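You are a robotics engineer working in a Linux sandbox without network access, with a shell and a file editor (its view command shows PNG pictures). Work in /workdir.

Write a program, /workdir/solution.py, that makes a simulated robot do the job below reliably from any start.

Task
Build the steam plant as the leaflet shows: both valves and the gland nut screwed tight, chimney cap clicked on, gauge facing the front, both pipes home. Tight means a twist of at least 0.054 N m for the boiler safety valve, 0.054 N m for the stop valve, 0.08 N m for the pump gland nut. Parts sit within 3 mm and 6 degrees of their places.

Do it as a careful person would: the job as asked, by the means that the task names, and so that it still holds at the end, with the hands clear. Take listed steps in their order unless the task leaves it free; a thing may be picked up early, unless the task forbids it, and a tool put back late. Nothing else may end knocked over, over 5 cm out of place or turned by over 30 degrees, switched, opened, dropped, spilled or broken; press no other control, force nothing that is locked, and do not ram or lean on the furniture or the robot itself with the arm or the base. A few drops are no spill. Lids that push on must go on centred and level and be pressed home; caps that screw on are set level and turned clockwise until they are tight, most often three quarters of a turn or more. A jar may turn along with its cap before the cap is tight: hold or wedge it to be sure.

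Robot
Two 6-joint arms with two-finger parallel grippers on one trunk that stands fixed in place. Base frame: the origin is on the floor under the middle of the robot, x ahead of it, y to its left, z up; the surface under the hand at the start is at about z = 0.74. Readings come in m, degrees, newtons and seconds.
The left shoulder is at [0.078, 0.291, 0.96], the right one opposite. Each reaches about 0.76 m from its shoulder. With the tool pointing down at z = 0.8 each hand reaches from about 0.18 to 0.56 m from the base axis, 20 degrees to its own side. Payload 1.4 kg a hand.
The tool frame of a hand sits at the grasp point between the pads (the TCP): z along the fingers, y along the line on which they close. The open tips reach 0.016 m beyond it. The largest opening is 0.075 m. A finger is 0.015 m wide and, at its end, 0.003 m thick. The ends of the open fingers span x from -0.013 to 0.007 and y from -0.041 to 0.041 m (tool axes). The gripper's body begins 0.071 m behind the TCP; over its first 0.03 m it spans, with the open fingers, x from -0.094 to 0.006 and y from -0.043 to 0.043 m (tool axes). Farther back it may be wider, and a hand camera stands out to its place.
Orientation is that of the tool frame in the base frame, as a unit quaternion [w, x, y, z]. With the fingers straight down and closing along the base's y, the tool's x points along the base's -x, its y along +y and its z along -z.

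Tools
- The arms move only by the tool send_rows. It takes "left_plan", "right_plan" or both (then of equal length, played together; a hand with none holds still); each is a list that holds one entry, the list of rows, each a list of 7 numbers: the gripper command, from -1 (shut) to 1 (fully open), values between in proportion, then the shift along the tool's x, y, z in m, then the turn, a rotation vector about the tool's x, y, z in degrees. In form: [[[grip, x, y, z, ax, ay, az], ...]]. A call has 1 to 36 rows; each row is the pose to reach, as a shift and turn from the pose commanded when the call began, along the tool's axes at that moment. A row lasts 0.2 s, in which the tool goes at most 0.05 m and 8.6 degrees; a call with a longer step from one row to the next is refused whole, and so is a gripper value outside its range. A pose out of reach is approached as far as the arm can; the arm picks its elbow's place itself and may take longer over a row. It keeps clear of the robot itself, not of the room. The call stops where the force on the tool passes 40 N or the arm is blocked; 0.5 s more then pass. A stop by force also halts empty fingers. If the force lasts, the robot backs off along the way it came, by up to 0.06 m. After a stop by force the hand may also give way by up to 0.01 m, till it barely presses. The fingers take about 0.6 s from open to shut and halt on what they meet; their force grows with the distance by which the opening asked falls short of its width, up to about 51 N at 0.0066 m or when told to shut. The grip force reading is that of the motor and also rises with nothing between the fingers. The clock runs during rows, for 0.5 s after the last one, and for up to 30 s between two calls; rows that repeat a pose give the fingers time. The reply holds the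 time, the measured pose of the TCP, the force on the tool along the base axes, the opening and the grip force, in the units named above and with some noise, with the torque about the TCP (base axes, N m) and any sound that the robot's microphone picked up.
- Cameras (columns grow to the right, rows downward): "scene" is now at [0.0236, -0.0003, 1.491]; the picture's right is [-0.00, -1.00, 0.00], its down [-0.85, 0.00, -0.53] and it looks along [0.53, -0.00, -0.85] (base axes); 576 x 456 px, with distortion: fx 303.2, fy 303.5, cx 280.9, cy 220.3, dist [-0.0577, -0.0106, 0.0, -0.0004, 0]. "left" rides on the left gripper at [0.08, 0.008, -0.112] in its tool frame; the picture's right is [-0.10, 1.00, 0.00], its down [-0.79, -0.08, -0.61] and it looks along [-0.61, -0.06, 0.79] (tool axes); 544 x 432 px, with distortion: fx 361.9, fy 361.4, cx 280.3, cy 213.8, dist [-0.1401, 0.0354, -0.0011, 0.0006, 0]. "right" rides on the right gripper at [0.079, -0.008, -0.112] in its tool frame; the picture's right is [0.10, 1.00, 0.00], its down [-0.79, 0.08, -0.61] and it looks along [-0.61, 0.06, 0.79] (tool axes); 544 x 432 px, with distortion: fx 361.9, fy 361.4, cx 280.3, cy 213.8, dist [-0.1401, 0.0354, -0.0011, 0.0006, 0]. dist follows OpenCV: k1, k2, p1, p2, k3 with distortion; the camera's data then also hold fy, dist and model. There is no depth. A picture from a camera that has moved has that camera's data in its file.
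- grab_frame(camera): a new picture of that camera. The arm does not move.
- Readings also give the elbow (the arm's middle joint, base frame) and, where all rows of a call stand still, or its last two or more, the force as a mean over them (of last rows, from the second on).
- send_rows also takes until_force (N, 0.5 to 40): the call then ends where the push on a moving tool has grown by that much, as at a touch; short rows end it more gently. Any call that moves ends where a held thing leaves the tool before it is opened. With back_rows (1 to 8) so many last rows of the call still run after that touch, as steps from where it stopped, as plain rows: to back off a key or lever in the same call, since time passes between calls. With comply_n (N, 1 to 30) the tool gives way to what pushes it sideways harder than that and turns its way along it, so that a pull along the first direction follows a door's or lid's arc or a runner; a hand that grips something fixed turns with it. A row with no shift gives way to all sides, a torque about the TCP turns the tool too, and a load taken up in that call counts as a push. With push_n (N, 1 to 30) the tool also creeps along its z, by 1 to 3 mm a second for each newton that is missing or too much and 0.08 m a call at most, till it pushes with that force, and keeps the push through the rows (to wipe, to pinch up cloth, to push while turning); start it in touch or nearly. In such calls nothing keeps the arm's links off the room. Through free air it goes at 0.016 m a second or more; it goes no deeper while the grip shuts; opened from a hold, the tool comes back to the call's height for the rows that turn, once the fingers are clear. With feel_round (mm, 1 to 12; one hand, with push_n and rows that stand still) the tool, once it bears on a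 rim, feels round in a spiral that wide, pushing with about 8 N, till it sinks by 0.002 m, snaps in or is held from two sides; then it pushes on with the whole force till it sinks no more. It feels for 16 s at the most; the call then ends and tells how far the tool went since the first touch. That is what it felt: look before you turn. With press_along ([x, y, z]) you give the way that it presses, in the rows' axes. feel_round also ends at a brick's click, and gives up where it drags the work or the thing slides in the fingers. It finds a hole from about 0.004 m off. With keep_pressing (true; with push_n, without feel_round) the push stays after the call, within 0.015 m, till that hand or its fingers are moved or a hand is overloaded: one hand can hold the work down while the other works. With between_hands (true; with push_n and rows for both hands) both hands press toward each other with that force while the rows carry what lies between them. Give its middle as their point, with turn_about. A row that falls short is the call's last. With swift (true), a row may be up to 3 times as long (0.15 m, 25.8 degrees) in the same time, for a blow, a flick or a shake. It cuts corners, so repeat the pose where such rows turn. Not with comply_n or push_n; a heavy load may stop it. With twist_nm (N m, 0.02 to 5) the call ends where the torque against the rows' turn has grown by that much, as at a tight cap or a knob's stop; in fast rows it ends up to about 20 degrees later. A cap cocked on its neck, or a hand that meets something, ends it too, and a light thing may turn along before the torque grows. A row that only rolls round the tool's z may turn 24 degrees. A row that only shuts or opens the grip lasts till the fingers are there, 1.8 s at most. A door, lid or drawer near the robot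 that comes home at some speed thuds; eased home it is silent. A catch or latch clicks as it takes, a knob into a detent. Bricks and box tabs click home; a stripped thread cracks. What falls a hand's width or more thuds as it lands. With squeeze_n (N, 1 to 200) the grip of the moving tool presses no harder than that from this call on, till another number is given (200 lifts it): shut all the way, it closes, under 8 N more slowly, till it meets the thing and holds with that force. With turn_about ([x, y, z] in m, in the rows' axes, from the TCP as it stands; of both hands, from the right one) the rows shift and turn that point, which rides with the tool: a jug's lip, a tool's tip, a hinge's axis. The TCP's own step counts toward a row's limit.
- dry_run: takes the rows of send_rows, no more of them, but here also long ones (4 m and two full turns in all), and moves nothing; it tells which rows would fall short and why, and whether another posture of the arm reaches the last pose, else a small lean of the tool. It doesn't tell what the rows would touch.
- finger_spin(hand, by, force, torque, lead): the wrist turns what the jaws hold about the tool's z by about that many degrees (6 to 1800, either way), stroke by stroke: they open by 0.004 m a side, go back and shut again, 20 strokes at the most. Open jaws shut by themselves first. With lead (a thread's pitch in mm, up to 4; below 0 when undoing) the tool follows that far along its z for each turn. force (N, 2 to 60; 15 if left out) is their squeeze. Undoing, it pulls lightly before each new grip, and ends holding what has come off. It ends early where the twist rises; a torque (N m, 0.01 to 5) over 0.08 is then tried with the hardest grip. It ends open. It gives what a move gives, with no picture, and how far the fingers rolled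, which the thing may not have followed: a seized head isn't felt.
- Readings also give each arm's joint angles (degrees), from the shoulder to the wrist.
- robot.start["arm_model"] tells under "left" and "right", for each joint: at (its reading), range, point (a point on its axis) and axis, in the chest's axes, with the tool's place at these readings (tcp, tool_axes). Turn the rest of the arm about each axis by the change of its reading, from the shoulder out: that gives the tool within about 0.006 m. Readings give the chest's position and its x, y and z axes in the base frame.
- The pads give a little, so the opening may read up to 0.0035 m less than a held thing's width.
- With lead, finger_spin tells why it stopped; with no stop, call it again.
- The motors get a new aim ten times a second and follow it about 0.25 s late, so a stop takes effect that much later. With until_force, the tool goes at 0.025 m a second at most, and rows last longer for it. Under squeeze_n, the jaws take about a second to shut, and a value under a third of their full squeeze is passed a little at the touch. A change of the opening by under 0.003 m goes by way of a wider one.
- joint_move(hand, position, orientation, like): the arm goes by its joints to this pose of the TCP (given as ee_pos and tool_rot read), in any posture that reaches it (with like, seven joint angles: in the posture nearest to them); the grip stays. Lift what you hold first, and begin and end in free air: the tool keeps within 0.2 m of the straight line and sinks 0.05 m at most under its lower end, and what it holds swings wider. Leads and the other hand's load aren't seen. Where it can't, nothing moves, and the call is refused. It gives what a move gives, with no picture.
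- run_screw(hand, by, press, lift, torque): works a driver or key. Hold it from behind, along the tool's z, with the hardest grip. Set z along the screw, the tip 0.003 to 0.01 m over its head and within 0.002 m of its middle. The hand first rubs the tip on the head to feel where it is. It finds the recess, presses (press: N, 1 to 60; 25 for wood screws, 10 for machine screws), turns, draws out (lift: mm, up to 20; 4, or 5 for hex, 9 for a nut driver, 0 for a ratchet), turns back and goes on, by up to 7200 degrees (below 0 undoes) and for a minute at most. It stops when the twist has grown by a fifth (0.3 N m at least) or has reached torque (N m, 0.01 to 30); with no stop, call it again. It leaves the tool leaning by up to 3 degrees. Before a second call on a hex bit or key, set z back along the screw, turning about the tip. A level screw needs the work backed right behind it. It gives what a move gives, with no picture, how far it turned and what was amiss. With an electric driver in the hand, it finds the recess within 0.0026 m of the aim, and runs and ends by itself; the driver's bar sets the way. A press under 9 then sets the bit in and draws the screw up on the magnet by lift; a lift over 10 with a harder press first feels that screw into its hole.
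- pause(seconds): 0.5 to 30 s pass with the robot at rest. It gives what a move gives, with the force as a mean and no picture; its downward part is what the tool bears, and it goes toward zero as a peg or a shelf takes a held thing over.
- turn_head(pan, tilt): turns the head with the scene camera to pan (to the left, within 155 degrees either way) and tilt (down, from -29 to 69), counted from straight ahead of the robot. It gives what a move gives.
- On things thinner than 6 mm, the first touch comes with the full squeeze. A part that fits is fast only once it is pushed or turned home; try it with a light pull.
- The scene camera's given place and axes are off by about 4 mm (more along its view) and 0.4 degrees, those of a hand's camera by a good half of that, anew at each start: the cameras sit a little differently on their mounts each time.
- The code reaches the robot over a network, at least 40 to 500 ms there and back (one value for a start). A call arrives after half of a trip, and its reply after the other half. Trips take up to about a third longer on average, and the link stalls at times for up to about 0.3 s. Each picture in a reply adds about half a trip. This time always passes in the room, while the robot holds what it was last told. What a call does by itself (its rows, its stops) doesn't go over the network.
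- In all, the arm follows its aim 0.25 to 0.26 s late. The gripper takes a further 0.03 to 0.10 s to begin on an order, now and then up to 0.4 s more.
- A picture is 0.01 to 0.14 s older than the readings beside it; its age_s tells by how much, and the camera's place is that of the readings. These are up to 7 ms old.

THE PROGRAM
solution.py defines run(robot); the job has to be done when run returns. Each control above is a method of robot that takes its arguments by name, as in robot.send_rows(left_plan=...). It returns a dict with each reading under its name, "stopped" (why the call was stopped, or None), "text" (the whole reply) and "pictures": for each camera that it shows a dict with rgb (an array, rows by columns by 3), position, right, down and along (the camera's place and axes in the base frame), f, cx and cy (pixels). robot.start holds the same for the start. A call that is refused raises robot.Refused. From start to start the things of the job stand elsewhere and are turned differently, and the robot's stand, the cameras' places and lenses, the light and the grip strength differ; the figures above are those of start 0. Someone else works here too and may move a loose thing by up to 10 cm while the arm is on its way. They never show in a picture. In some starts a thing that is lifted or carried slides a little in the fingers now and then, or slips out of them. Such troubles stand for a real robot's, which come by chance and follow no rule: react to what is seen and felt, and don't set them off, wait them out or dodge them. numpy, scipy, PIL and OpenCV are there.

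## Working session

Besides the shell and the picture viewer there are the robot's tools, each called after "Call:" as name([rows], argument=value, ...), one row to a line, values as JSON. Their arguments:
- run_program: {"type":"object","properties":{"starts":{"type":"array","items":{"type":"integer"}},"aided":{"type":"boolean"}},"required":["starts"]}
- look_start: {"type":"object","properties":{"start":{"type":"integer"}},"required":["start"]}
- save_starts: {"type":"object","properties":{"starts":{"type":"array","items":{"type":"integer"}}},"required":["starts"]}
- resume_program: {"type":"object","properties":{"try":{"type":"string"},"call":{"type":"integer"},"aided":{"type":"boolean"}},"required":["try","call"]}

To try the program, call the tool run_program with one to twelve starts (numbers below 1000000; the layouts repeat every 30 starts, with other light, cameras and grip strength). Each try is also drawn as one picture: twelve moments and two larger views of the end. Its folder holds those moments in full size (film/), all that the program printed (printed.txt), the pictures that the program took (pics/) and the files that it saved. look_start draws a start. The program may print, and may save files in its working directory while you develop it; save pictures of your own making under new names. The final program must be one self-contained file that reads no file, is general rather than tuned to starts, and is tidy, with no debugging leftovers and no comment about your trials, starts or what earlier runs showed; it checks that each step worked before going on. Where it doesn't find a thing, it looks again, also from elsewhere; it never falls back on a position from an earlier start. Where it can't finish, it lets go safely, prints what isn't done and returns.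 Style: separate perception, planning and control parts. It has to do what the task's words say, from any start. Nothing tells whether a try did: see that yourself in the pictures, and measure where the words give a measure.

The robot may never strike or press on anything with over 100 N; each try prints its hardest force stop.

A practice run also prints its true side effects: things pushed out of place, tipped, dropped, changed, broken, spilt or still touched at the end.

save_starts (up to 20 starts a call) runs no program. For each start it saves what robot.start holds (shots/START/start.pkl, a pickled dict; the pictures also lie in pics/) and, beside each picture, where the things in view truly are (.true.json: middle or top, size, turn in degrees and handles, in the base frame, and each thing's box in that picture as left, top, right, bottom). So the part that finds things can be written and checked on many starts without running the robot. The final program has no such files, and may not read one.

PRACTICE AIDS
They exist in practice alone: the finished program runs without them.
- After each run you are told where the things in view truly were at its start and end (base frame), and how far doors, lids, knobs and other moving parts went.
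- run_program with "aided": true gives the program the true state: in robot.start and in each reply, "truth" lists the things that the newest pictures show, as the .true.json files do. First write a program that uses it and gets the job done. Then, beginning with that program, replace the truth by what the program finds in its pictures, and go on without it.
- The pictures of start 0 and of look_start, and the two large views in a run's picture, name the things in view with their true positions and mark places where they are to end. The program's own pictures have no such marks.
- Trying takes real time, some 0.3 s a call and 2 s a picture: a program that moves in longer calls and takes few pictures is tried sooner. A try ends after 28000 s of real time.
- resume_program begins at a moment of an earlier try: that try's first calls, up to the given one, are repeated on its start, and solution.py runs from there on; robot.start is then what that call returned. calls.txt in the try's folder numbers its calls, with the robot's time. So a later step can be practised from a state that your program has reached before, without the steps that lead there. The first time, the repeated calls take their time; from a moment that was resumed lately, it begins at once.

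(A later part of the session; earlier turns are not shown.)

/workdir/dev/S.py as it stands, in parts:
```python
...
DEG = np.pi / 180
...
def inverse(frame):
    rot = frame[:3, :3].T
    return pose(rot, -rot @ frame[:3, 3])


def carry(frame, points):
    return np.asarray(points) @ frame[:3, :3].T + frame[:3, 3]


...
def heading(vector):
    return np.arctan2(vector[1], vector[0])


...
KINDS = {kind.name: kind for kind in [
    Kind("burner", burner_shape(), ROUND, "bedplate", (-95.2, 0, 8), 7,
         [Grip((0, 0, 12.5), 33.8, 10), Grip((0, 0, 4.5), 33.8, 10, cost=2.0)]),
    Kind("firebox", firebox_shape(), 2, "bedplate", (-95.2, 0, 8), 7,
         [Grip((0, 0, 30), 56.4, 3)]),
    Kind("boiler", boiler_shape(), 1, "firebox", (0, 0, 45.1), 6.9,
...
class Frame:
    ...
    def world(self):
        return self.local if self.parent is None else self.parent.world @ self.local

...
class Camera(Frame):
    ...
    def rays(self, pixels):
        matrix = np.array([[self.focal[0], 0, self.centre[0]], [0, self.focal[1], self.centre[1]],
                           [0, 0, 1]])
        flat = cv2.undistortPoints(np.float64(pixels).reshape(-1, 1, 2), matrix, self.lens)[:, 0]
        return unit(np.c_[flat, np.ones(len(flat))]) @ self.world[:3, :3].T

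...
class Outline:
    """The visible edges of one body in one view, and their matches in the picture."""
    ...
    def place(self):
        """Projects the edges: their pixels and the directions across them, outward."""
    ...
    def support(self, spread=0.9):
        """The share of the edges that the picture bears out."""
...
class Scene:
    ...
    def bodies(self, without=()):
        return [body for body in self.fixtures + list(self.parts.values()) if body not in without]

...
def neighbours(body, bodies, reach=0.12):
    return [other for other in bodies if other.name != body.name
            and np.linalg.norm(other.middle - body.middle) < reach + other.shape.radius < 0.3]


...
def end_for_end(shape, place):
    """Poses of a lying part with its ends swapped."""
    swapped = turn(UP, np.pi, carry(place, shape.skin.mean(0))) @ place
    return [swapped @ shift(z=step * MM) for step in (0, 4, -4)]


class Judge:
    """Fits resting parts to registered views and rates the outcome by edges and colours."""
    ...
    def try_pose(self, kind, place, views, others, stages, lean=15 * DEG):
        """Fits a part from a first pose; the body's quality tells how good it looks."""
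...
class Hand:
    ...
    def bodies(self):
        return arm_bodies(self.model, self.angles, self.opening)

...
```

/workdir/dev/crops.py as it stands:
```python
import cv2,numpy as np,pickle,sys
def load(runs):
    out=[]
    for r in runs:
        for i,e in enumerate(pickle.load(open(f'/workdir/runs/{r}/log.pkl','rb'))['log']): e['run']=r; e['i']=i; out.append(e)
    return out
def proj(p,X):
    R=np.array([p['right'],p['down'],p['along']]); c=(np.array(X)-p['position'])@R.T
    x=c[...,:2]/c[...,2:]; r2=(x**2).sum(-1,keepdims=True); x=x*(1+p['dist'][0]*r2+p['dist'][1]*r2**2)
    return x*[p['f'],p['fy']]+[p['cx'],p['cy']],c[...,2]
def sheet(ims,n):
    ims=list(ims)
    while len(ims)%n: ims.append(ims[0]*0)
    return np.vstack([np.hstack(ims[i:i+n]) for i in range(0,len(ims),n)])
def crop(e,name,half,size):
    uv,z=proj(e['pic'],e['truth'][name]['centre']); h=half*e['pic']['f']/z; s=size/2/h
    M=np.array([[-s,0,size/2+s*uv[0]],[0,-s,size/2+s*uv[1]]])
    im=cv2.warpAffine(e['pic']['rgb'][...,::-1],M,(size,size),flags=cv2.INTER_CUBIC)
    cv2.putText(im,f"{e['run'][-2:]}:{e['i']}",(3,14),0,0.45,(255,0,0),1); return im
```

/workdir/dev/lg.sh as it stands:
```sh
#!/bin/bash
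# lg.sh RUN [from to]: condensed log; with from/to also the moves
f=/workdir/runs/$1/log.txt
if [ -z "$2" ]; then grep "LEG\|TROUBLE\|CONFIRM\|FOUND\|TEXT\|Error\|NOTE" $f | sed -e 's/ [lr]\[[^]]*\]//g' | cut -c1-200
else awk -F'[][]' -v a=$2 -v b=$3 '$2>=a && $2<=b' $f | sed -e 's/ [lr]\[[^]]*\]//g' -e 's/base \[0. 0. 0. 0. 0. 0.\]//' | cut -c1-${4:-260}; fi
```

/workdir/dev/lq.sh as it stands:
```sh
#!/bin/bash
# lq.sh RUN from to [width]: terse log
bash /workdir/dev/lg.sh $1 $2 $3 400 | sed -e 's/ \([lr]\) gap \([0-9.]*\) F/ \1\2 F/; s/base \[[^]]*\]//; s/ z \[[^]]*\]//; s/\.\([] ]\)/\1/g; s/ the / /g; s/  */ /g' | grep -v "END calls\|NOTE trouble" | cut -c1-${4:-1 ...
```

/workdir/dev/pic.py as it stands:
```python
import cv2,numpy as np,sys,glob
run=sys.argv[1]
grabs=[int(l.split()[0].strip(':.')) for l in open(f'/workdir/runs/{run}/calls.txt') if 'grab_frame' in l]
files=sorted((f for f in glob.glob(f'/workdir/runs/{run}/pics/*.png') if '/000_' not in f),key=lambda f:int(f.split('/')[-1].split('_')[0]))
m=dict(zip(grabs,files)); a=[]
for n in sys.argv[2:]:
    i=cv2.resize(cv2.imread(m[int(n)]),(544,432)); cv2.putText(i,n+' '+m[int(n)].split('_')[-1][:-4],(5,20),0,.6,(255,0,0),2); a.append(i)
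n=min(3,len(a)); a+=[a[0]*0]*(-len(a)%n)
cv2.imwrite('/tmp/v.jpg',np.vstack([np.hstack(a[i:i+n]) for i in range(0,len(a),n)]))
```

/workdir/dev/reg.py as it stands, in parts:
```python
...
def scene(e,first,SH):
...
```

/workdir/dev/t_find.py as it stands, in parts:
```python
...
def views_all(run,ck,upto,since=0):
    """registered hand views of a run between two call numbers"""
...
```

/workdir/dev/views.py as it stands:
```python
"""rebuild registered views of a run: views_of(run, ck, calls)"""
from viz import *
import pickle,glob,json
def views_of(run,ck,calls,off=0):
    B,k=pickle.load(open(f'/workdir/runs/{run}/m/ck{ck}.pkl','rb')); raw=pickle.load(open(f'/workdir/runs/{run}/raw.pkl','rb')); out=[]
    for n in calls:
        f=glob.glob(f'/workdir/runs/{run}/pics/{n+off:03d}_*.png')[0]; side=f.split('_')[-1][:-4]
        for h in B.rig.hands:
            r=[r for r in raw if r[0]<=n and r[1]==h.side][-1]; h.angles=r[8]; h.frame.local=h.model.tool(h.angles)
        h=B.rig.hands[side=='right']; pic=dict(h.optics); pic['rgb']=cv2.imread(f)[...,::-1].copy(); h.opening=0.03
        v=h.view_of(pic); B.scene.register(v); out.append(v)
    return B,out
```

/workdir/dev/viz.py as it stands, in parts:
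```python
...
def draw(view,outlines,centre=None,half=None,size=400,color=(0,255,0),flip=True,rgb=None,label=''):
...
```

```bash
cd /workdir; bash dev/lq.sh 030_start112 204 235 200; bash dev/lg.sh 030_start112 | sed -n '14,80p' | cut -c1-190
```

```text
[204] 3 r68.0 F[-3 -2 -1] tcp-part[-7.9 44.4 81] 
[204] === LEG firebox right [0.45 -0.23 0.75] pick 54@73 put 50@90 width 56 
[205] 15 r68.0 F[-1 0 0] tcp-part[-21.6 -69.1 51.7] 
[206] sight firebox q 0.93 moved [2 0.9 -0.5]
[207] 3 r68.0 F[1 0 0] tcp-part[-6.1 -22.6 18.4] 
[208] sight firebox q 0.78 moved [-0.3 -0.6 0.3]
[209] 2 r68.0 F[-2 1 1] tcp-part[-4.8 -14.2 12.2] 
[210] 2 r68.0 F[-1 0 2] tcp-part[-3.4 -4.3 3.8] 
[211] 2 r67.8 F[-3 -1 7] tcp-part[0.1 -3.2 3.5] 
[212] 2 r67.8 F[-1 -3 5] tcp-part[0.1 -3.1 3.7] 
[212] NOTE reset follow [1 1 0 -1 -0 0] 
[214] 2 r67.8 F[-1 -3 6] tcp-part[0 -2.9 3] 
[215] 2 r67.8 F[-2 -3 6] tcp-part[-0.3 -1.4 -0.1] 
[216] 2 r68.0 F[-1 -3 4] tcp-part[-0.3 -0.8 -0.6] 
[217] 1 r56.5 F[-1 -1 2] tcp-part[0.7 0.9 -0.2] 
[218] 3 r56.5 F[2 -0 -3] off[-8.7 25.3 37.3] rot[14.8 103.9 -92.3] 
[219] 2 r56.5 F[1 -1 -2] off[-7.1 26.6 42.4] rot[15 103.3 -92.1] 
[220] 7 l75.0 F[-2 2 1] 
[221] 29 r56.5 F[0 -0 -2] off[-3.3 -0.7 13.5] rot[-0.3 0.6 -0.4] 
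[223] measure firebox q 0.63 in hand [0.5 -1.2 0.1] [-0.3 -0.2 -0.5] base r56.5 F[0 -0 -2] off[-2.7 -0.4 13.4] rot[-0.1 0.6 0.1] TRUE [0.443, -0.23, 0.781] yaw -150.0 tilt 180
[224] 14 r56.5 F[-2 0 2] off[-1.6 -0.5 6.8] rot[-0.2 0.6 0.2] 
[225] 2 r56.5 F[0 -0 1] off[-2.1 -0.9 7] rot[-0.2 0.8 0.1] 
[226] 1 r68.5 F[0 -0 0] tcp-part[-0.3 0.5 1.3] 
[227] 3 r68.5 F[2 -1 -1] tcp-part[0.5 -23.3 20.8] 
[228] 3 r68.5 F[0 -0 -1] tcp-part[-1.6 -68.8 57] 
[228] === LEG firebox left final pick 40@-61 put 40@0 width 56 
[229] 20 r68.5 F[2 -1 1] 
[230] 8 l68.0 F[-2 3 -1] tcp-part[-28.3 49.9 68.4] 
[231] sight firebox q 0.52 moved [0.2 -0.4 -5.7]
[231] TROUBLE firebox is not where it was TRUE [0.443, -0.229, 0.775] yaw -150.0 tilt 180 
[232] 9 l75.0 F[-1 3 -1] tcp-part[-26.2 62.8 89.5] 
[234] 17 l75.0 F[3 -6 1] tcp-part[-60.9 11.7 45]
[159] === LEG firebox left [0.42 -0.22 0.78] pick 37@1 put 36@-41 width 56 
[182] === LEG firebox right [0.44 -0.2 0.78] pick 30@-17 put 30@-79 width 56 
[204] === LEG firebox right [0.45 -0.23 0.75] pick 54@73 put 50@90 width 56 
[212] NOTE reset follow [1. 1. 0. -1. -0. 0.] 
[228] === LEG firebox left final pick 40@-61 put 40@0 width 56 
[231] TROUBLE the firebox is not where it was TRUE [0.443, -0.229, 0.775] yaw -150.0 tilt 180 z [0.749, 0.801] 
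[231] NOTE trouble: the firebox is not where it was 
[277] TROUBLE in find_again the firebox is nowhere to be seen 
[277] NOTE trouble: the firebox is nowhere to be seen 
[307] FOUND firebox [445.89 -226.25 780.97] q 0.88 TRUE [0.443, -0.229, 0.775] yaw -150.0 tilt 180 z [0.749, 0.801] 
[307] === LEG firebox left final pick 41@-29 put 40@30 width 56 
[311] TROUBLE the firebox is not where it was TRUE [0.443, -0.229, 0.775] yaw -150.0 tilt 180 z [0.749, 0.801] 
[311] NOTE trouble: the firebox is not where it was 
[357] TROUBLE in find_again the firebox is nowhere to be seen 
[357] NOTE trouble: the firebox is nowhere to be seen 
[391] FOUND firebox [445.91 -226.29 779.56] q 0.79 TRUE [0.443, -0.229, 0.775] yaw -150.0 tilt 180 z [0.749, 0.801] 
[391] === LEG firebox left final pick 41@-58 put 40@0 width 56 
[486] TROUBLE the firebox does not go in TRUE [0.57, 0.17, 0.783] yaw -89.0 tilt 179 z [0.757, 0.81] 
[487] NOTE trouble: the firebox does not go in 
[487] NOTE review [] 
[487] === LEG firebox left [0.57 0.37 0.75] pick 40@3 put 40@30 width 56 
[497] === LEG firebox left final pick 9@31 put 10@0 width 56 
[512] TROUBLE the left arm does not reach TRUE [0.563, 0.168, 0.796] yaw -89.0 tilt 179 z [0.769, 0.822] 
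[512] NOTE trouble: the left arm does not reach 
[512] NOTE review [] 
[512] === LEG firebox left [0.57 0.37 0.75] pick 10@3 put 4@-102 width 56 
[522] === LEG firebox left final pick 10@-61 put 10@30 width 56 
[621] TROUBLE the firebox does not go in TRUE [0.57, 0.17, 0.783] yaw -90.0 tilt 179 z [0.757, 0.81] 
[622] NOTE trouble: the firebox does not go in 
[622] NOTE review [] 
[622] === LEG firebox left final pick 13@33 put 14@27 width 56 
[706] TROUBLE the firebox does not go in TRUE [0.572, 0.16, 0.784] yaw -90.0 tilt 179 z [0.757, 0.81] 
[707] NOTE trouble: the firebox does not go in 
[707] === LEG firebox left [0.57 0.37 0.75] pick 15@21 put 15@-24 width 56 
[717] NOTE trouble: the firebox could not be fitted 
[719] NOTE failed ['firebox', 'boiler', 'safety valve', 'stop valve', 'gauge', 'chimney', 'cap', 'tank', 'pump', 'strainer', 'gland nut', 'lid', 'ram', 'wide pipe', 'narrow pipe'] calls 719 
```

```bash
cd /workdir; grep -n "def firebox_shape" -A22 src/12_parts.py; python3 dev/pic.py 030_start112 162 164 185 206 208 231; cat dev/t_find.py
```

```text
58:def firebox_shape(radius=28.2, bore=24.9, top=44.8, hole=36, reach=42.6, lug=4.8, half_width=6.8,
59-                  pin=2.4, pin_height=7.2):
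60-    shape = Shape().tube(BLACK, radius, bore, 0, top, crease=0.3)
61-    add_lugs(shape, BLACK, hole, reach, 0, lug, half_width, 0)
62-    add_lugs(shape, BLACK, hole, reach, top - lug, top, half_width, 0)
63-    for side in (1, -1):
64-        add_pin(shape, 0, side * hole, top, pin, pin_height, 2)
65-    return shape.done()
66-
67-
68-def boiler_shape(radius=28.1, foot=5.3, band_a=20.5, band_b=62.6, band=4.4, rim=82, shoulder=86.8, crown=87.6,
69-                 hole=35.9, reach=42.7, lug=4.3, half_width=7.1, spigot=6, spigot_top=99.8,
70-                 bush_x=-19.4, bush=7.3, bush_top=96.4, stud_x=19.6, stud=2.9, stud_top=97.4, boss=6.9,
71-                 boss_top=90.8, cup=6.6, cup_bore=4.9, pipe_x=37.9, pipe_low=0.1, pipe_top=16.1,
72-                 gauge_y=-36.8, gauge_low=59.8, gauge_top=77.1):
73-    shape = Shape().turned(COPPER, [(0, 0), (radius, 0), (radius, foot)], crease=0.3)
74-    heights = [foot, band_a, band_a + band, band_b, band_b + band, rim]
75-    for i, (low, high) in enumerate(zip(heights, heights[1:])):
76-        shape.turned(BRASS if i % 2 else LAGGING, [(radius, low), (radius, high)], crease=i % 2)
77-    shape.turned(COPPER, [(radius, rim), (radius, shoulder), (spigot, crown),
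78-                          (spigot, spigot_top - 1.5), (spigot - 1.5, spigot_top), (0, spigot_top)])
79-    add_lugs(shape, COPPER, hole, reach, 0, lug, half_width, 2.6)
80-    shape.tube(BRONZE, bush, 4.5, shoulder, bush_top, floor=crown, at=(bush_x, 0, 0))
from views import *
import re,time
def views_all(run,ck,upto,since=0):
    """registered hand views of a run between two call numbers"""
    B,k=pickle.load(open(f'/workdir/runs/{run}/m/ck{ck}.pkl','rb')); raw=pickle.load(open(f'/workdir/runs/{run}/raw.pkl','rb'))
    grabs=[int(l.split()[0].strip(':.')) for l in open(f'/workdir/runs/{run}/calls.txt') if 'grab_frame' in l]
    files=sorted((f for f in glob.glob(f'/workdir/runs/{run}/pics/*.png') if '/000_' not in f),key=lambda f:int(f.split('/')[-1].split('_')[0]))
    out=[]
    for n,f in zip(grabs,files):
        side=f.split('_')[-1][:-4]
        if not since<=n<=upto or side=='scene': continue
        for h in B.rig.hands:
            r=[r for r in raw if r[0]<=n and r[1]==h.side][-1]; h.angles=r[8]; h.frame.local=h.model.tool(h.angles); h.opening=0.0
        h=B.rig.hands[side=='right']; pic=dict(h.optics); pic['rgb']=cv2.imread(f)[...,::-1].copy()
        v=h.view_of(pic); B.scene.register(v); out.append(v)
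    return B,out
if __name__=='__main__':
    B,vs=views_all('028_start28',38,38); W=B.watcher; W.surveys=0
    for c in SURVEY_CHANGES: print([round(h.model.leeway(posture(h,s+np.array(c)))/DEG) for h in B.rig.hands for s in SURVEY])
    W.survey=lambda: list(vs); W.look_around=lambda s: vs[:5]; W.close_ups=lambda k: vs[2:4]
    P=B.scene.parts; old={n:b.middle for n,b in P.items()}
    P['cap'].local=shift(.05,0,0)@P['cap'].local; P['chimney'].local=shift(0,.012,0)@P['chimney'].local; del P['lid']
    t=time.time(); W.take_stock(); print(time.time()-t,{n:(round(b.quality,2),round(np.linalg.norm(b.middle-old[n])*1e3)) for n,b in P.items()})
    P['burner'].local=B.scene.seat_of(KINDS['burner']); W.find_again(KINDS['burner']); print(P['burner'].middle-old['burner'],P['burner'].quality,B.scene.seated)
    W.find_again(KINDS['strainer']); print(P['strainer'].middle-old['strainer'],P['strainer'].quality)
    for k in KINDS.values():
        l=B.early_leg(k,[]); print(k.name,l and l.cost,end='; ')
```

View /tmp/v.jpg

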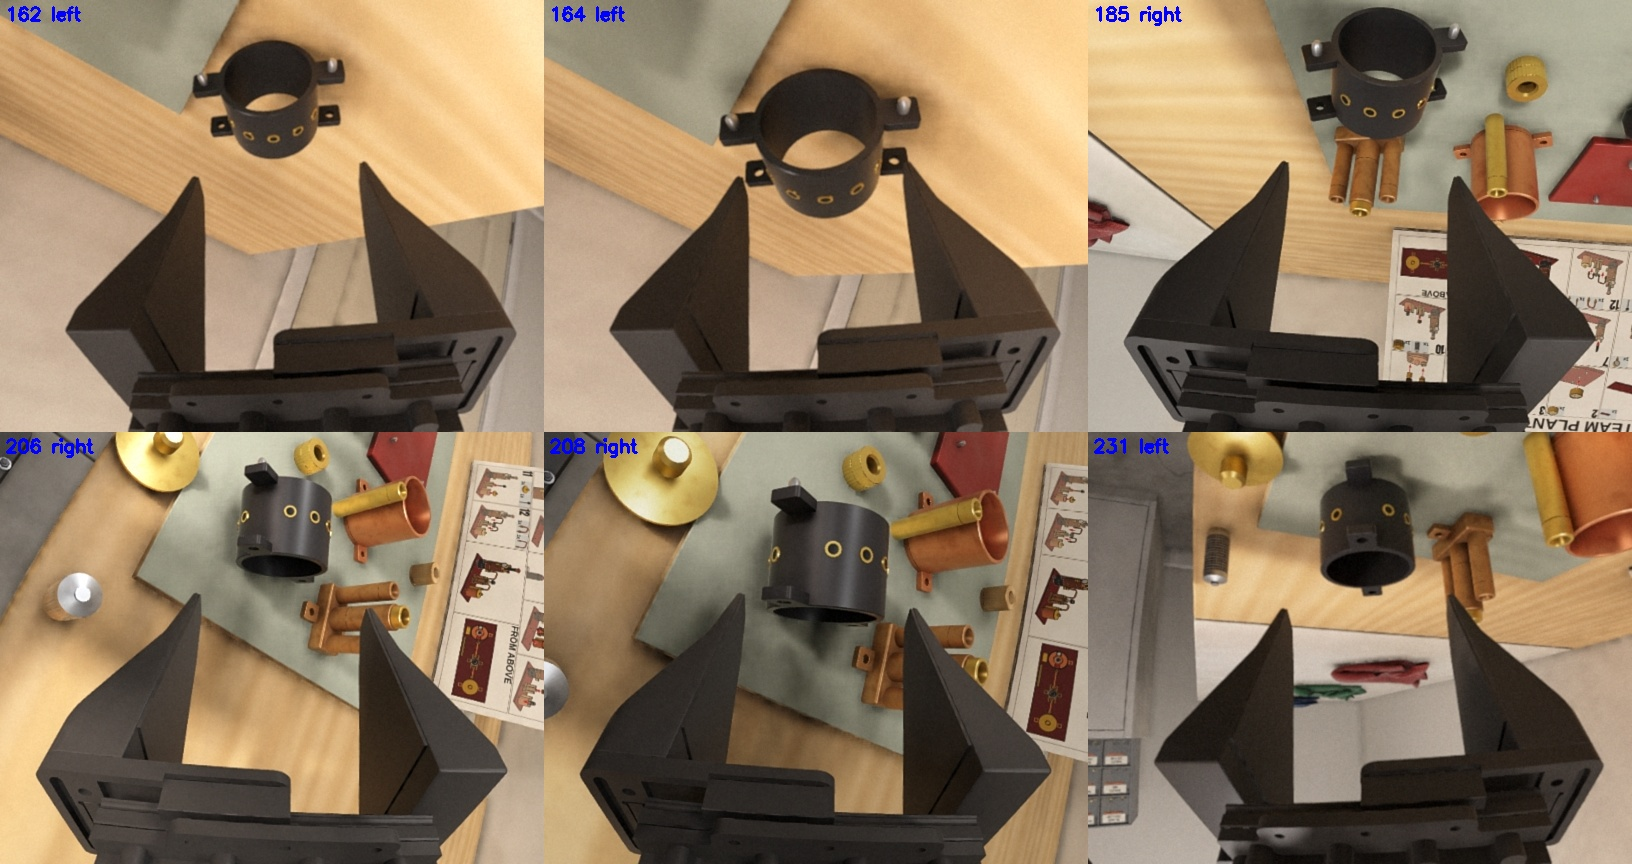

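```bash
cd /workdir; ls runs/030_start112/m | grep ck | tr '\n' ' '; cat > /tmp/a.py <<'E'
from harness import *
import pickle
for n in 159,182,204,228:
    B,k=pickle.load(open(f'/workdir/runs/030_start112/m/ck{n}.pkl','rb'))
    b=B.scene.parts['firebox']; print(n,b.world[:3,2],heading(b.world[:3,2])/DEG,b.middle, k['T'].station.place[:3,2])
E
dev/py /tmp/a.py; sed -n 1,184p src/10_shape.py
```

```text
ck159.pkl ck182.pkl ck204.pkl ck228.pkl ck307.pkl ck38.pkl ck391.pkl ck487.pkl ck497.pkl ck512.pkl ck522.pkl ck622.pkl ck66.pkl ck707.pkl ck719.pkl 159 [0.83 0.56 0.01] 33.9226777786474 [0.57 0.48 0.77] [ 0.98 -0.17 -0.  ]
182 [ 0.98 -0.18 -0.  ] -10.201229547061955 [ 0.44 -0.22  0.78] [ 0.34 -0.94 -0.  ]
204 [ 0.35 -0.94 -0.  ] -69.65020679585227 [ 0.45 -0.23  0.78] [0. 0. 1.]
228 [0.01 0.   1.  ] 12.735813064039526 [ 0.45 -0.23  0.78] [ 0. -0.  1.]

# =============================================================================
# Solid models
# =============================================================================

EDGE_STEP = 1.2 * MM
SKIN_STEP = 2.5 * MM
CREASE_WEIGHT = 0.5


def midpoints(length, step, most=60):
    count = int(np.clip(round(length / step), 1, most))
    return (np.arange(count) + 0.5) / count


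class Shape:
    """A solid of turned and convex pieces, given in mm, sampled for seeing and touching."""

    def __init__(self, edge_step=EDGE_STEP, skin_step=SKIN_STEP):
        self.edge_step, self.skin_step = edge_step, skin_step
        self.blocks = []
        self._cones, self._edges, self._limbs, self._skin = [], [], [], []

    def turned(self, material, profile, at=(0, 0, 0), axis=UP, crease=CREASE_WEIGHT):
        """A body of revolution; the (radius, height) profile runs counter-clockwise."""
        profile, origin, axes = np.array(profile, float) * MM, np.array(at) * MM, basis(axis)
        runs = np.diff(profile, axis=0)
        normals = unit(np.stack([runs[:, 1], -runs[:, 0]], 1))

        def ring(radius, step):
            angle = 2 * np.pi * midpoints(max(2 * np.pi * radius, 8 * step), step, 90)
            return np.outer(np.cos(angle), axes[:, 0]) + np.outer(np.sin(angle), axes[:, 1])

        for (r0, z0), (r1, z1), (nr, nz) in zip(profile, profile[1:], normals):
            if abs(z1 - z0) < 1e-5:
                z1 = z0 + 1e-5
            self._cones.append(np.r_[origin + axes[:, 2] * z0, axes[:, 2], z1 - z0, r0, r1])
            length = np.hypot(r1 - r0, z1 - z0)
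            for share in midpoints(length, self.skin_step):
                r, z = r0 + (r1 - r0) * share, z0 + (z1 - z0) * share
                out = ring(r, self.skin_step)
                self._add_skin(origin + out * r + axes[:, 2] * z, out * nr + axes[:, 2] * nz,
                               material)
            if nr > 0.3:
                for share in midpoints(length, self.edge_step):
                    r, z = r0 + (r1 - r0) * share, z0 + (z1 - z0) * share
                    self._limbs.append(np.r_[origin + axes[:, 2] * z, axes[:, 2], r, nr, nz])
        for i, (r, z) in enumerate(profile):
            if r > 0:
                before, after = normals[max(i - 1, 0)], normals[min(i, len(normals) - 1)]
                sharp = before @ after < 0.65 or i in (0, len(profile) - 1)
                out = ring(r, self.edge_step)
                self._add_edge(origin + out * r + axes[:, 2] * z, cross(axes[:, 2], out),
                               out * before[0] + axes[:, 2] * before[1],
                               out * after[0] + axes[:, 2] * after[1], crease * sharp)
        return self

    def rod(self, material, radius, low, high, **place):
        return self.turned(material, [(0, low), (radius, low), (radius, high), (0, high)], **place)

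    def tube(self, material, radius, bore, low, high, floor=None, **place):
        """A rod bored from the top, down to its floor or right through."""
        wall = [(radius, low), (radius, high), (bore, high)]
        if floor is None:
            return self.turned(material, [(bore, low)] + wall + [(bore, low)], **place)
        return self.turned(material, [(0, low)] + wall + [(bore, floor), (0, floor)], **place)

    def bent(self, material, radius, path):
        for a, b in zip(path, path[1:]):
            run = np.subtract(b, a)
            self.turned(material, [(radius, 0), (radius, np.linalg.norm(run))], at=a,
                        axis=unit(run), crease=0)
        return self

    def convex(self, material, corners, crease=CREASE_WEIGHT):
        corners = np.array(corners, float) * MM
        hull = ConvexHull(corners)
        self.blocks.append((np.unique(hull.equations.round(6), axis=0), corners))
        for i, (face, others) in enumerate(zip(hull.simplices, hull.neighbors)):
            normal = hull.equations[i, :3]
            a, b, c = corners[face]
            u, v = np.meshgrid(midpoints(np.linalg.norm(b - a), self.skin_step, 120),
                               midpoints(np.linalg.norm(c - a), self.skin_step, 120))
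            keep = u + v <= 1
            inside = a + np.outer(u[keep], b - a) + np.outer(v[keep], c - a)
            self._add_skin(np.vstack([inside, a, b, c]), normal, material)
            for k, j in enumerate(others):
                other = hull.equations[j, :3]
                if j > i and normal @ other < 0.9999:
                    p, q = corners[np.sort(np.delete(face, k))]
                    share = midpoints(np.linalg.norm(q - p), self.edge_step, 120)
                    self._add_edge(p + np.outer(share, q - p), unit(q - p), normal, other,
                                   crease * (normal @ other < 0.3))
        return self

    def box(self, material, x, y, z, **look):
        return self.convex(material, list(itertools.product(x, y, z)), **look)

    def mark(self, radius, at, axis=UP, weight=CREASE_WEIGHT):
        """A circle drawn on the surface, such as the rim of a small hole."""
        axes = basis(axis)
        angle = 2 * np.pi * midpoints(2 * np.pi * radius * MM, self.edge_step * 0.8)
        out = np.outer(np.cos(angle), axes[:, 0]) + np.outer(np.sin(angle), axes[:, 1])
        self._add_edge((at + out * radius) * MM, cross(axes[:, 2], out), axes[:, 2], axes[:, 2],
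                       weight)
        return self

    def _add_edge(self, points, tangent, before, after, crease):
        columns = [np.broadcast_to(v, points.shape) for v in (points, tangent, before, after)]
        self._edges.append(np.c_[np.hstack(columns), np.full(len(points), crease)])

    def _add_skin(self, points, normal, material):
        self._skin.append(np.c_[points, np.broadcast_to(normal, points.shape),
                                np.full(len(points), material)])

    def done(self):
        self.cones = np.array(self._cones).reshape(-1, 9)
        self.limbs = np.array(self._limbs).reshape(-1, 9)
        self.edges = np.vstack(self._edges)
        skin = np.vstack(self._skin)
        self.skin, self.skin_normal, self.material = skin[:, :3], skin[:, 3:6], skin[:, 6].astype(int)
        every = np.vstack([self.skin, self.edges[:, :3]])
        self.hull = every[ConvexHull(every).vertices]
        self.low, self.high = every.min(0), every.max(0)
        self.middle = (self.low + self.high) / 2
        self.radius = np.linalg.norm(every - self.middle, axis=1).max()
        return self

    def outline(self, eye):
        """Edges that face an eye: points, tangents, outward normals, weights, silhouette flags."""
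        points, tangent = self.edges[:, :3], self.edges[:, 3:6]
        before, after = self.edges[:, 6:9], self.edges[:, 9:12]
        sight = eye - points
        front_a, front_b = dot(before, sight) > 0, dot(after, sight) > 0
        rim = front_a ^ front_b
        weight = np.where(rim, 1.0, self.edges[:, 12] * front_a)
        groups = [(points, tangent, unit(before + after), weight, rim)]
        if len(self.limbs):
            centre, axis = self.limbs[:, :3], self.limbs[:, 3:6]
            radius, nr, nz = self.limbs[:, 6:].T
            height = dot(eye - centre, axis)
            flat = eye - centre - axis * height[:, None]
            cosine = (nr * radius - nz * height) / (nr * np.linalg.norm(flat, axis=1) + 1e-9)
            sine = np.sqrt(np.maximum(1 - cosine ** 2, 0))
            flat = unit(flat)
            for side in (1, -1):
                out = flat * cosine[:, None] + cross(axis, flat) * (side * sine)[:, None]
                groups.append((centre + out * radius[:, None],
                               axis * nr[:, None] - out * nz[:, None],
                               out * nr[:, None] + axis * nz[:, None],
                               1.0 * (sine > 0.05), np.ones(len(sine), bool)))
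        return [np.concatenate(column) for column in zip(*groups)]

    def hides(self, points, eye):
        """Which of the points the solid hides from an eye (all in its own frame)."""
        hidden = np.zeros(len(points), bool)
        ray = points - eye
        reach = np.clip(ray @ (self.middle - eye) / dot(ray, ray), 0, 1)
        near = np.linalg.norm(eye + ray * reach[:, None] - self.middle, axis=1) < self.radius
        if not near.any():
            return hidden
        ray = ray[near]
        hit = np.zeros(len(ray), bool)
        for planes, _ in self.blocks:
            rate = ray @ planes[:, :3].T
            when = -(planes[:, :3] @ eye + planes[:, 3]) / np.where(abs(rate) < 1e-12, 1e-12, rate)
            enter = np.where(rate < 0, when, 0).max(1)
            hit |= enter < np.where(rate >= 0, when, 1).min(1).clip(max=1)
        if len(self.cones):
            offset, axis = eye - self.cones[:, :3], self.cones[:, 3:6]
            length, r0, r1 = self.cones[:, 6:].T
            slope, z0, rise = (r1 - r0) / length, dot(offset, axis), ray @ axis.T
            r = r0 + slope * z0
            a = dot(ray, ray)[:, None] - rise ** 2 * (1 + slope ** 2)
            b = ray @ offset.T - rise * (z0 + r * slope)
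            square = b * b - a * (dot(offset, offset) - z0 ** 2 - r ** 2)
            root = np.sqrt(np.maximum(square, 0))
            for sign in (1, -1):
                when = (sign * root - b) / np.where(abs(a) < 1e-15, 1e-15, a)
                share = (z0 + rise * when) / length
                hit |= ((square > 0) & (when > 0) & (when < 1) & (share >= 0) & (share <= 1)).any(1)
        hidden[near] = hit
        return hidden
```

```bash
cd /workdir; cat src/20_fit.py | sed -n 1,291p; sed -n 1,58p src/12_parts.py
```

```text
# =============================================================================
# Perception: fitting poses to picture edges
# =============================================================================

def information(position, angle):
    """Inverse covariance of a pose from standard deviations, single or by axis."""
    spread = np.r_[np.broadcast_to(position, 3), np.broadcast_to(angle, 3)]
    return np.diag(spread ** -2.0)


class Frame:
    """A pose relative to a parent frame. With a prior it is free to move in a fit."""

    def __init__(self, local, parent=None):
        self.local, self.parent = np.array(local), parent
        self.prior = self.info = None

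    @property
    def world(self):
        return self.local if self.parent is None else self.parent.world @ self.local

    def chain(self):
        return [self] + (self.parent.chain() if self.parent else [])

    def loosen(self, info, prior=None):
        self.prior, self.info = (self.local.copy() if prior is None else prior), info
        return self

    def loosen_about(self, point, info):
        """Frees the frame with a prior on its motion at a point, all in the parent's axes."""
        rot = self.local[:3, :3]
        motion = np.kron(np.eye(2), rot)
        motion[:3, 3:] = cross(np.eye(3), point - self.local[:3, 3]).T @ rot
        return self.loosen(motion.T @ info @ motion)


class Body(Frame):
    def __init__(self, name, shape, local, parent=None):
        super().__init__(local, parent)
        self.name, self.shape = name, shape

    @property
    def middle(self):
        return carry(self.world, self.shape.middle)


class Camera(Frame):
    """A lens with its pose (x right, y down, z along the view) and the robot's parts before it."""

    def __init__(self, picture, local, parent=None):
        super().__init__(local, parent)
        self.size = np.array(picture["rgb"].shape[1::-1])
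        self.focal = np.array([picture["f"], picture.get("fy", picture["f"])])
        self.centre = np.array([picture["cx"], picture["cy"]])
        self.lens = np.array(picture.get("dist", np.zeros(5)), float)
        self.screens = []

    def pixels(self, points):
        """Picture positions of points given in the camera's frame."""
        flat = points[..., :2] / np.maximum(points[..., 2:], 1e-3)
        x, y = flat[..., 0], flat[..., 1]
        k1, k2, p1, p2, _ = self.lens
        r2 = np.minimum(x * x + y * y, 2.0)
        gain = 1 + r2 * (k1 + k2 * r2)
        bent = np.stack([x * gain + 2 * p1 * x * y + p2 * (r2 + 2 * x * x),
                         y * gain + 2 * p2 * x * y + p1 * (r2 + 2 * y * y)], -1)
        return bent * self.focal + self.centre

    def project(self, points):
        return self.pixels(carry(inverse(self.world), points))

    def rays(self, pixels):
        matrix = np.array([[self.focal[0], 0, self.centre[0]], [0, self.focal[1], self.centre[1]],
                           [0, 0, 1]])
        flat = cv2.undistortPoints(np.float64(pixels).reshape(-1, 1, 2), matrix, self.lens)[:, 0]
        return unit(np.c_[flat, np.ones(len(flat))]) @ self.world[:3, :3].T

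    def on_level(self, pixels, height):
        eye, rays = self.world[:3, 3], self.rays(pixels)
        return eye + rays * ((height - eye[2]) / np.minimum(rays[:, 2], -1e-3))[:, None]

    def contains(self, pixels, margin=3):
        return ((pixels > margin) & (pixels < self.size - 1 - margin)).all(-1)

    def may_show(self, body):
        middle = carry(inverse(self.world), body.middle)
        near = body.shape.radius / np.linalg.norm(middle)
        return near > 0.5 or middle[2] > 0 and self.contains(self.pixels(middle), -near * self.focal[0])

    def sees(self, points, bodies):
        """Which world points are in the picture and hidden by none of the bodies."""
        local = carry(inverse(self.world), points)
        seen = (local[:, 2] > 0.03) & self.contains(self.pixels(local))
        for body in list(bodies) + self.screens:
            if not seen.any():
                break
            to_body = inverse(body.world)
            index = np.flatnonzero(seen)
            seen[index] = ~body.shape.hides(carry(to_body, points[index]),
                                            carry(to_body, self.world[:3, 3]))
        return seen


class View(Camera):
    """A camera with the picture that it took."""

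    def __init__(self, picture, local, parent=None):
        super().__init__(picture, local, parent)
        self.image = cv2.GaussianBlur(np.uint8(picture["rgb"]), (0, 0), 0.6)
        self.grain = abs(np.diff(np.float32(self.image[::3]), axis=1)).clip(max=4).mean() + 0.3
        self.learn, self.is_placed = lambda before, correction, after: None, False
        self.forget()

    def forget(self):
        """Drops the maps derived from the picture, which take much memory."""
        self._edge_maps = {}

    def sample(self, pixels):
        grid = np.float32(pixels).reshape(-1, pixels.shape[-2], 2)
        values = cv2.remap(self.image, grid, None, cv2.INTER_LINEAR, borderMode=cv2.BORDER_REPLICATE)
        return np.float32(values).reshape(pixels.shape[:-1] + (3,))

    def edge_maps(self, blur):
        """For each of a few directions, how near a picture edge across that direction lies."""
        if blur not in self._edge_maps:
            colour = self.image @ COLOUR_AXES
            dx, dy = (cv2.Sobel(colour, cv2.CV_32F, *d) / 8 for d in ((1, 0), (0, 1)))
            xx, yy, xy = dot(dx, dx), dot(dy, dy), dot(dx, dy)
            angle, size = 0.5 * np.arctan2(2 * xy, xx - yy), np.sqrt(xx + yy)
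            ratio = size / (2.0 * self.grain + 0.035 * colour[..., 0])
            crest = (size / (cv2.dilate(size, np.ones((3, 3))) + 1e-6)) ** 4
            strength = crest * ratio ** 3 / (1 + ratio ** 3)
            maps = []
            for direction in np.arange(DIRECTIONS) * np.pi / DIRECTIONS:
                layer = np.float32(strength * np.cos(angle - direction) ** 10)
                near = np.minimum(cv2.GaussianBlur(layer, (0, 0), blur) * 1.6 * blur, 1)
                maps.append(near - 0.6 * cv2.blur(near, (int(8 * blur) + 1,) * 2))
            self._edge_maps[blur] = np.pad(np.float32(maps), [(0, 0)] + [(MAP_MARGIN,) * 2] * 2)
        return self._edge_maps[blur]


COLOUR_AXES = np.float32([[0.33, 0.34, 0.33], [0.9, -0.9, 0], [0.4, 0.4, -0.8]]).T
PROFILE_STEP = 0.5
DIRECTIONS = 8
MAP_MARGIN = 80


class Outline:
    """The visible edges of one body in one view, and their matches in the picture."""

    def __init__(self, view, body, others=(), spacing=2.0):
        self.view, self.body = view, body
        world = body.world
        eye = carry(inverse(world), view.world[:3, 3])
        points, tangent, normal, weight, rim = body.shape.outline(eye)
        index = np.flatnonzero(weight > 0)
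        cell = np.c_[view.project(carry(world, points[index])) // spacing,
                     np.linalg.norm(points[index] - eye, axis=1) // (4 * MM)].astype(np.int64)
        order = np.argsort(-weight[index], kind="stable")
        keys = (cell @ [1 << 40, 1 << 20, 1])[order]
        index = index[order[np.unique(keys, return_index=True)[1]]]
        probes = points[index] + 0.25 * MM * normal[index] + MM * unit(eye - points[index])
        self.index = index[view.sees(carry(world, probes), {body, *others})]
        self.points, self.tangent = points[self.index], tangent[self.index]
        self.normal, self.weight, self.rim = normal[self.index], weight[self.index], rim[self.index]

    def __len__(self):
        return len(self.points)

    def place(self):
        """Projects the edges: their pixels and the directions across them, outward."""
        to_camera = inverse(self.view.world) @ self.body.world
        self.camera_points = carry(to_camera, self.points)
        self.pixels = self.view.pixels(self.camera_points)
        along, out = (self.view.pixels(self.camera_points + 1e-4 * v @ to_camera[:3, :3].T)
                      - self.pixels for v in (self.tangent, self.normal))
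        self.along = unit(along)
        self.across = self.along[:, ::-1] * [1, -1]
        self.across *= np.where(dot(self.across, out) < 0, -1, 1)[:, None]

    def search(self, reach):
        """Finds the edges in the picture within reach of each model edge, with their strength."""
        self.place()
        steps = np.arange(-reach - 2, reach + 2.01, PROFILE_STEP)
        line = self.pixels[:, None] + self.across[:, None] * steps[:, None]
        colour = sum(self.view.sample(line + side * self.along[:, None]) for side in (-1, 0, 1)) / 3
        colour = colour @ COLOUR_AXES
        change = np.linalg.norm(colour[:, 3:] - colour[:, :-3], axis=2) / 1.5
        light = (colour[:, 3:, 0] + colour[:, :-3, 0]) / 2
        left, mid, right = change[:, :-2], change[:, 1:-1], change[:, 2:]
        peak = (mid > left) & (mid >= right)
        centre = (steps[3:] + steps[:-3])[1:-1] / 2
        self.offsets = centre + PROFILE_STEP * 0.5 * (left - right) / np.minimum(
            left - 2 * mid + right, -1e-6) * peak
        ratio = mid / (2.0 * self.view.grain + 0.035 * light[:, 1:-1])
        self.strength = peak * ratio ** 3 / (1 + ratio ** 3) * (1 + 0.25 * np.log1p(ratio))
        self.anchor, self.direction = self.pixels, self.across

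    def match(self, spread):
        """Soft assignment: the miss of each edge in pixels, and how much it counts."""
        self.place()
        miss = self.offsets - dot(self.pixels - self.anchor, self.direction)[:, None]
        chance = self.strength * np.exp(-0.5 * (miss / spread) ** 2)
        total = chance.sum(1) + 1e-9
        mean = (chance * miss).sum(1) / total
        scatter = np.maximum((chance * miss ** 2).sum(1) / total - mean ** 2, 0)
        return mean, self.weight * total / (total + 0.2) / (1 + 2 * scatter / spread ** 2)

    def gradient(self):
        """How each edge's pixel offset changes as its point moves in the world."""
        point = self.camera_points
        flat = point[:, :2] / point[:, 2:]
        r2 = dot(flat, flat)[:, None]
        k1, k2 = self.view.lens[:2]
        across = self.direction * self.view.focal
        across = (across * (1 + r2 * (k1 + k2 * r2))
                  + 2 * (k1 + 2 * k2 * r2) * flat * dot(flat, across)[:, None])
        return (np.c_[across, -dot(across, flat)] / point[:, 2:]) @ self.view.world[:3, :3].T

    def slide(self, reach, blur):
        """Summed edge evidence for every shift of the whole outline by up to reach pixels."""
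        self.place()
        maps, side = self.view.edge_maps(blur), 2 * reach + 1
        bins = np.round(np.arctan2(self.across[:, 1], self.across[:, 0]) / np.pi * DIRECTIONS)
        corners = np.round(self.pixels.clip(0, self.view.size - 1)).astype(int) + MAP_MARGIN - reach
        score = np.zeros((side, side), np.float32)
        for (u, v), layer, weight in zip(corners, bins.astype(int) % DIRECTIONS, self.weight):
            score += maps[layer, v:v + side, u:u + side] * np.float32(weight)
        return score

    def support(self, spread=0.9):
        """The share of the edges that the picture bears out."""
        if len(self) < 5:
            return 0.0
        self.search(2)
        found = np.minimum(self.strength, 1) * np.exp(-0.5 * (self.offsets / spread) ** 2)
        return float(np.average(found.max(1), weights=self.weight ** 2))


EDGE_NOISE = 1.2


def normal_equations(outlines, free, spread):
    count = 6 * len(free)
    matrix, vector = np.zeros((count, count)), np.zeros(count)
    for outline in outlines:
        miss, weight = outline.match(spread)
        gradient, world = outline.gradient(), carry(outline.body.world, outline.points)
        jacobian = np.zeros((len(miss), count))
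        moved, watching = outline.body.chain(), outline.view.chain()
        for i, frame in enumerate(free):
            sign = (frame in moved) - (frame in watching)
            if sign:
                place = frame.world
                local = gradient @ place[:3, :3]
                jacobian[:, 6 * i:6 * i + 6] = sign * np.c_[
                    local, cross(carry(inverse(place), world), local)]
        weighted = jacobian.T * (weight / (EDGE_NOISE ** 2 + spread ** 2))
        matrix += weighted @ jacobian
        vector += weighted @ miss
    for i, frame in enumerate(free):
        block = slice(6 * i, 6 * i + 6)
        matrix[block, block] += frame.info
        vector[block] -= frame.info @ twist_between(frame.prior, frame.local)
    return matrix, vector


def fit(pairs, free, others=(), spreads=(4, 2, 1, 0.7), rounds=4):
    """Moves the free frames till the bodies' edges meet the pictures' edges.

    Returns the outlines by (view, body) and each free frame's covariance."""
    matrix, outlines = np.eye(6 * len(free)), {}
    for stage, spread in enumerate(spreads):
        if stage in (0, len(spreads) - 2):
            outlines = {pair: Outline(*pair, others) for pair in pairs}
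        seen = [outline for outline in outlines.values() if len(outline) > 4]
        for outline in seen:
            outline.search(np.ceil(2.5 * spread + 1))
        for _ in range(rounds):
            matrix, vector = normal_equations(seen, free, spread)
            step = np.linalg.solve(matrix, vector).reshape(-1, 6)
            for frame, twist in zip(free, step):
                frame.local = frame.local @ twist_to_pose(1.3 * twist)
    covariance = np.linalg.inv(matrix)
    return outlines, [covariance[6 * i:6 * i + 6, 6 * i:6 * i + 6] for i in range(len(free))]


def best_shift(score):
    row, column = np.unravel_index(score.argmax(), score.shape)
    return np.array([column, row]) - len(score) // 2

# Each part's frame: z up from its lowest face, x to the plant's right, y to its back.

(BRASS, COPPER, BRONZE, LAGGING, BLACK, STEEL, MESH, WHITE, RED, ENAMEL, WOOD, MAT,
 TABLE) = range(13)


def add_lugs(shape, material, hole, reach, low, high, half_width, bore):
    for side in (1, -1):
        shape.box(material, (-half_width, half_width), (side * (reach - 17), side * reach),
                  (low, high))
        if bore:
            shape.mark(bore, (0, side * hole, high), weight=1.0)


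def add_pin(shape, x, y, z, radius, height, taper):
    shape.turned(STEEL, [(radius, 0), (radius, height - taper), (radius / 2, height), (0, height)],
                 at=(x, y, z), crease=0)


def board_shape(half_x=360.1, half_y=149.7, top=9):
    return Shape(6 * MM, 15 * MM).box(MAT, (-half_x, half_x), (-half_y, half_y), (0, top)).done()


def bedplate_shape(half_x=137.6, half_y=51.3, top=7.2, boiler_x=-95.2, pump_x=11.1, tank_x=98.3,
                   boiler_pin=36.1, pump_pin=19, tank_pin=32.1, pin=2.3, pin_height=7.7, taper=2.8,
                   label_left=-70.1, label_right=0.1, label_front=-47.3, label_back=-40.2):
    shape = Shape(3 * MM, 5 * MM).box(ENAMEL, (-half_x, half_x), (-half_y, half_y), (0, top))
    shape.edge_step = 1.5 * MM
    shape.box(BRASS, (label_left, label_right), (label_front, label_back), (top, top + 0.2))
    shape.edge_step, shape.skin_step = 0.8 * MM, SKIN_STEP
    add_pin(shape, boiler_x, 0, top, pin, pin_height, taper)
    for x, y in (boiler_x, boiler_pin), (pump_x, pump_pin), (tank_x, tank_pin):
        add_pin(shape, x, y, top, pin, pin_height, taper)
        add_pin(shape, x, -y, top, pin, pin_height, taper)
    return shape.done()


def leaflet_shape(half_width=210, back=130, top=274):
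    side = [(0, 0), (back, top), (back, 0)]
    corners = [(x, y, z) for x in (-half_width, half_width) for y, z in side]
    return Shape(6 * MM, 3.5 * MM).convex(WHITE, corners, crease=0).done()


def holder_shape(radius=9.1, bore=4.1, top=11.3):
    return Shape().tube(WOOD, radius, bore, 0, top, floor=3).done()


def cup_shape(radius=11.9, bore=6.1, top=25.7):
    return holder_shape(radius, bore, top)


def burner_shape(radius=16.9, face=14.8, top=17.2):
    shape = Shape().turned(BRASS, [(0, 0), (radius, 0), (radius, top), (face, top)])
    return shape.turned(WHITE, [(face, top), (0, top)], crease=0).done()


def firebox_shape(radius=28.2, bore=24.9, top=44.8, hole=36, reach=42.6, lug=4.8, half_width=6.8,
```

```bash
cd /workdir; cat > /tmp/a.py <<'E'
from t_find import *
from viz import *
B,vs=views_all('030_start112',159,165,160)
sc=B.scene; b=sc.parts['firebox']; K=KINDS['firebox']
J=Judge(sc,vs); others=neighbours(b,sc.bodies())
ims=[]
for v in vs: v.screens=[]
for name,place in [('same',b.local)]+[('flip',p) for p in end_for_end(K.shape,b.local)]:
  for n in (1,2):
    t=J.try_pose(K,place,vs[-n:],others,[(5,2.5),(1.5,1,.7)],3*DEG)
    outs=[Outline(v,t,others) for v in vs[-n:]]
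    print(name,n,round(t.quality,3),t.middle*1e3,t.local[:3,2],[ (len(o),round(o.support(),3)) for o in outs])
  ims.append(draw(vs[-1],[outs[-1]],t.middle,.06,500))
  if name=='flip' and len(ims)==2: good=t
cv2.imwrite('/tmp/v.jpg',sheet(ims[:2],2))
v=vs[-1]
for px in [(793-544,194),(825-544,199),(857-544,188),(873-544,166)]:
    r=v.rays(np.array([px]))[0]; T=inverse(good.world); e=carry(T,v.world[:3,3]); d=T[:3,:3]@r
    a=d[:2]@d[:2]; bb=e[:2]@d[:2]; c=e[:2]@e[:2]-.0285**2; s=(-bb-np.sqrt(max(bb*bb-a*c,0)))/a; p=e+s*d
    print(heading(p)/DEG,p[2]*1e3)
E
dev/py /tmp/a.py
```

```text
same 1 0.986 [566.23 482.02 768.56] [0.83 0.56 0.  ] [(527, 0.766)]
same 2 1.016 [566.36 482.03 768.55] [0.83 0.56 0.  ] [(492, 0.817), (528, 0.758)]
flip 1 0.524 [560.59 478.09 768.49] [-0.83 -0.56 -0.  ] [(511, 0.43)]
flip 2 0.541 [560.68 478.07 768.48] [-0.83 -0.56 -0.  ] [(475, 0.463), (508, 0.425)]
flip 1 0.522 [560.53 478.09 768.5 ] [-0.83 -0.56 -0.  ] [(507, 0.425)]
flip 2 0.531 [560.73 478.03 768.47] [-0.83 -0.56 -0.  ] [(481, 0.458), (512, 0.418)]
flip 1 0.523 [560.56 478.08 768.48] [-0.83 -0.56 -0.  ] [(508, 0.426)]
flip 2 0.539 [560.66 478.04 768.52] [-0.83 -0.55  0.  ] [(484, 0.466), (511, 0.411)]
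-166.93156338204747 23.349133356492747
-136.75837778322688 23.322518764885753
-105.84090936448605 23.32096950420748
-85.23683457457521 30.075042543485363
```

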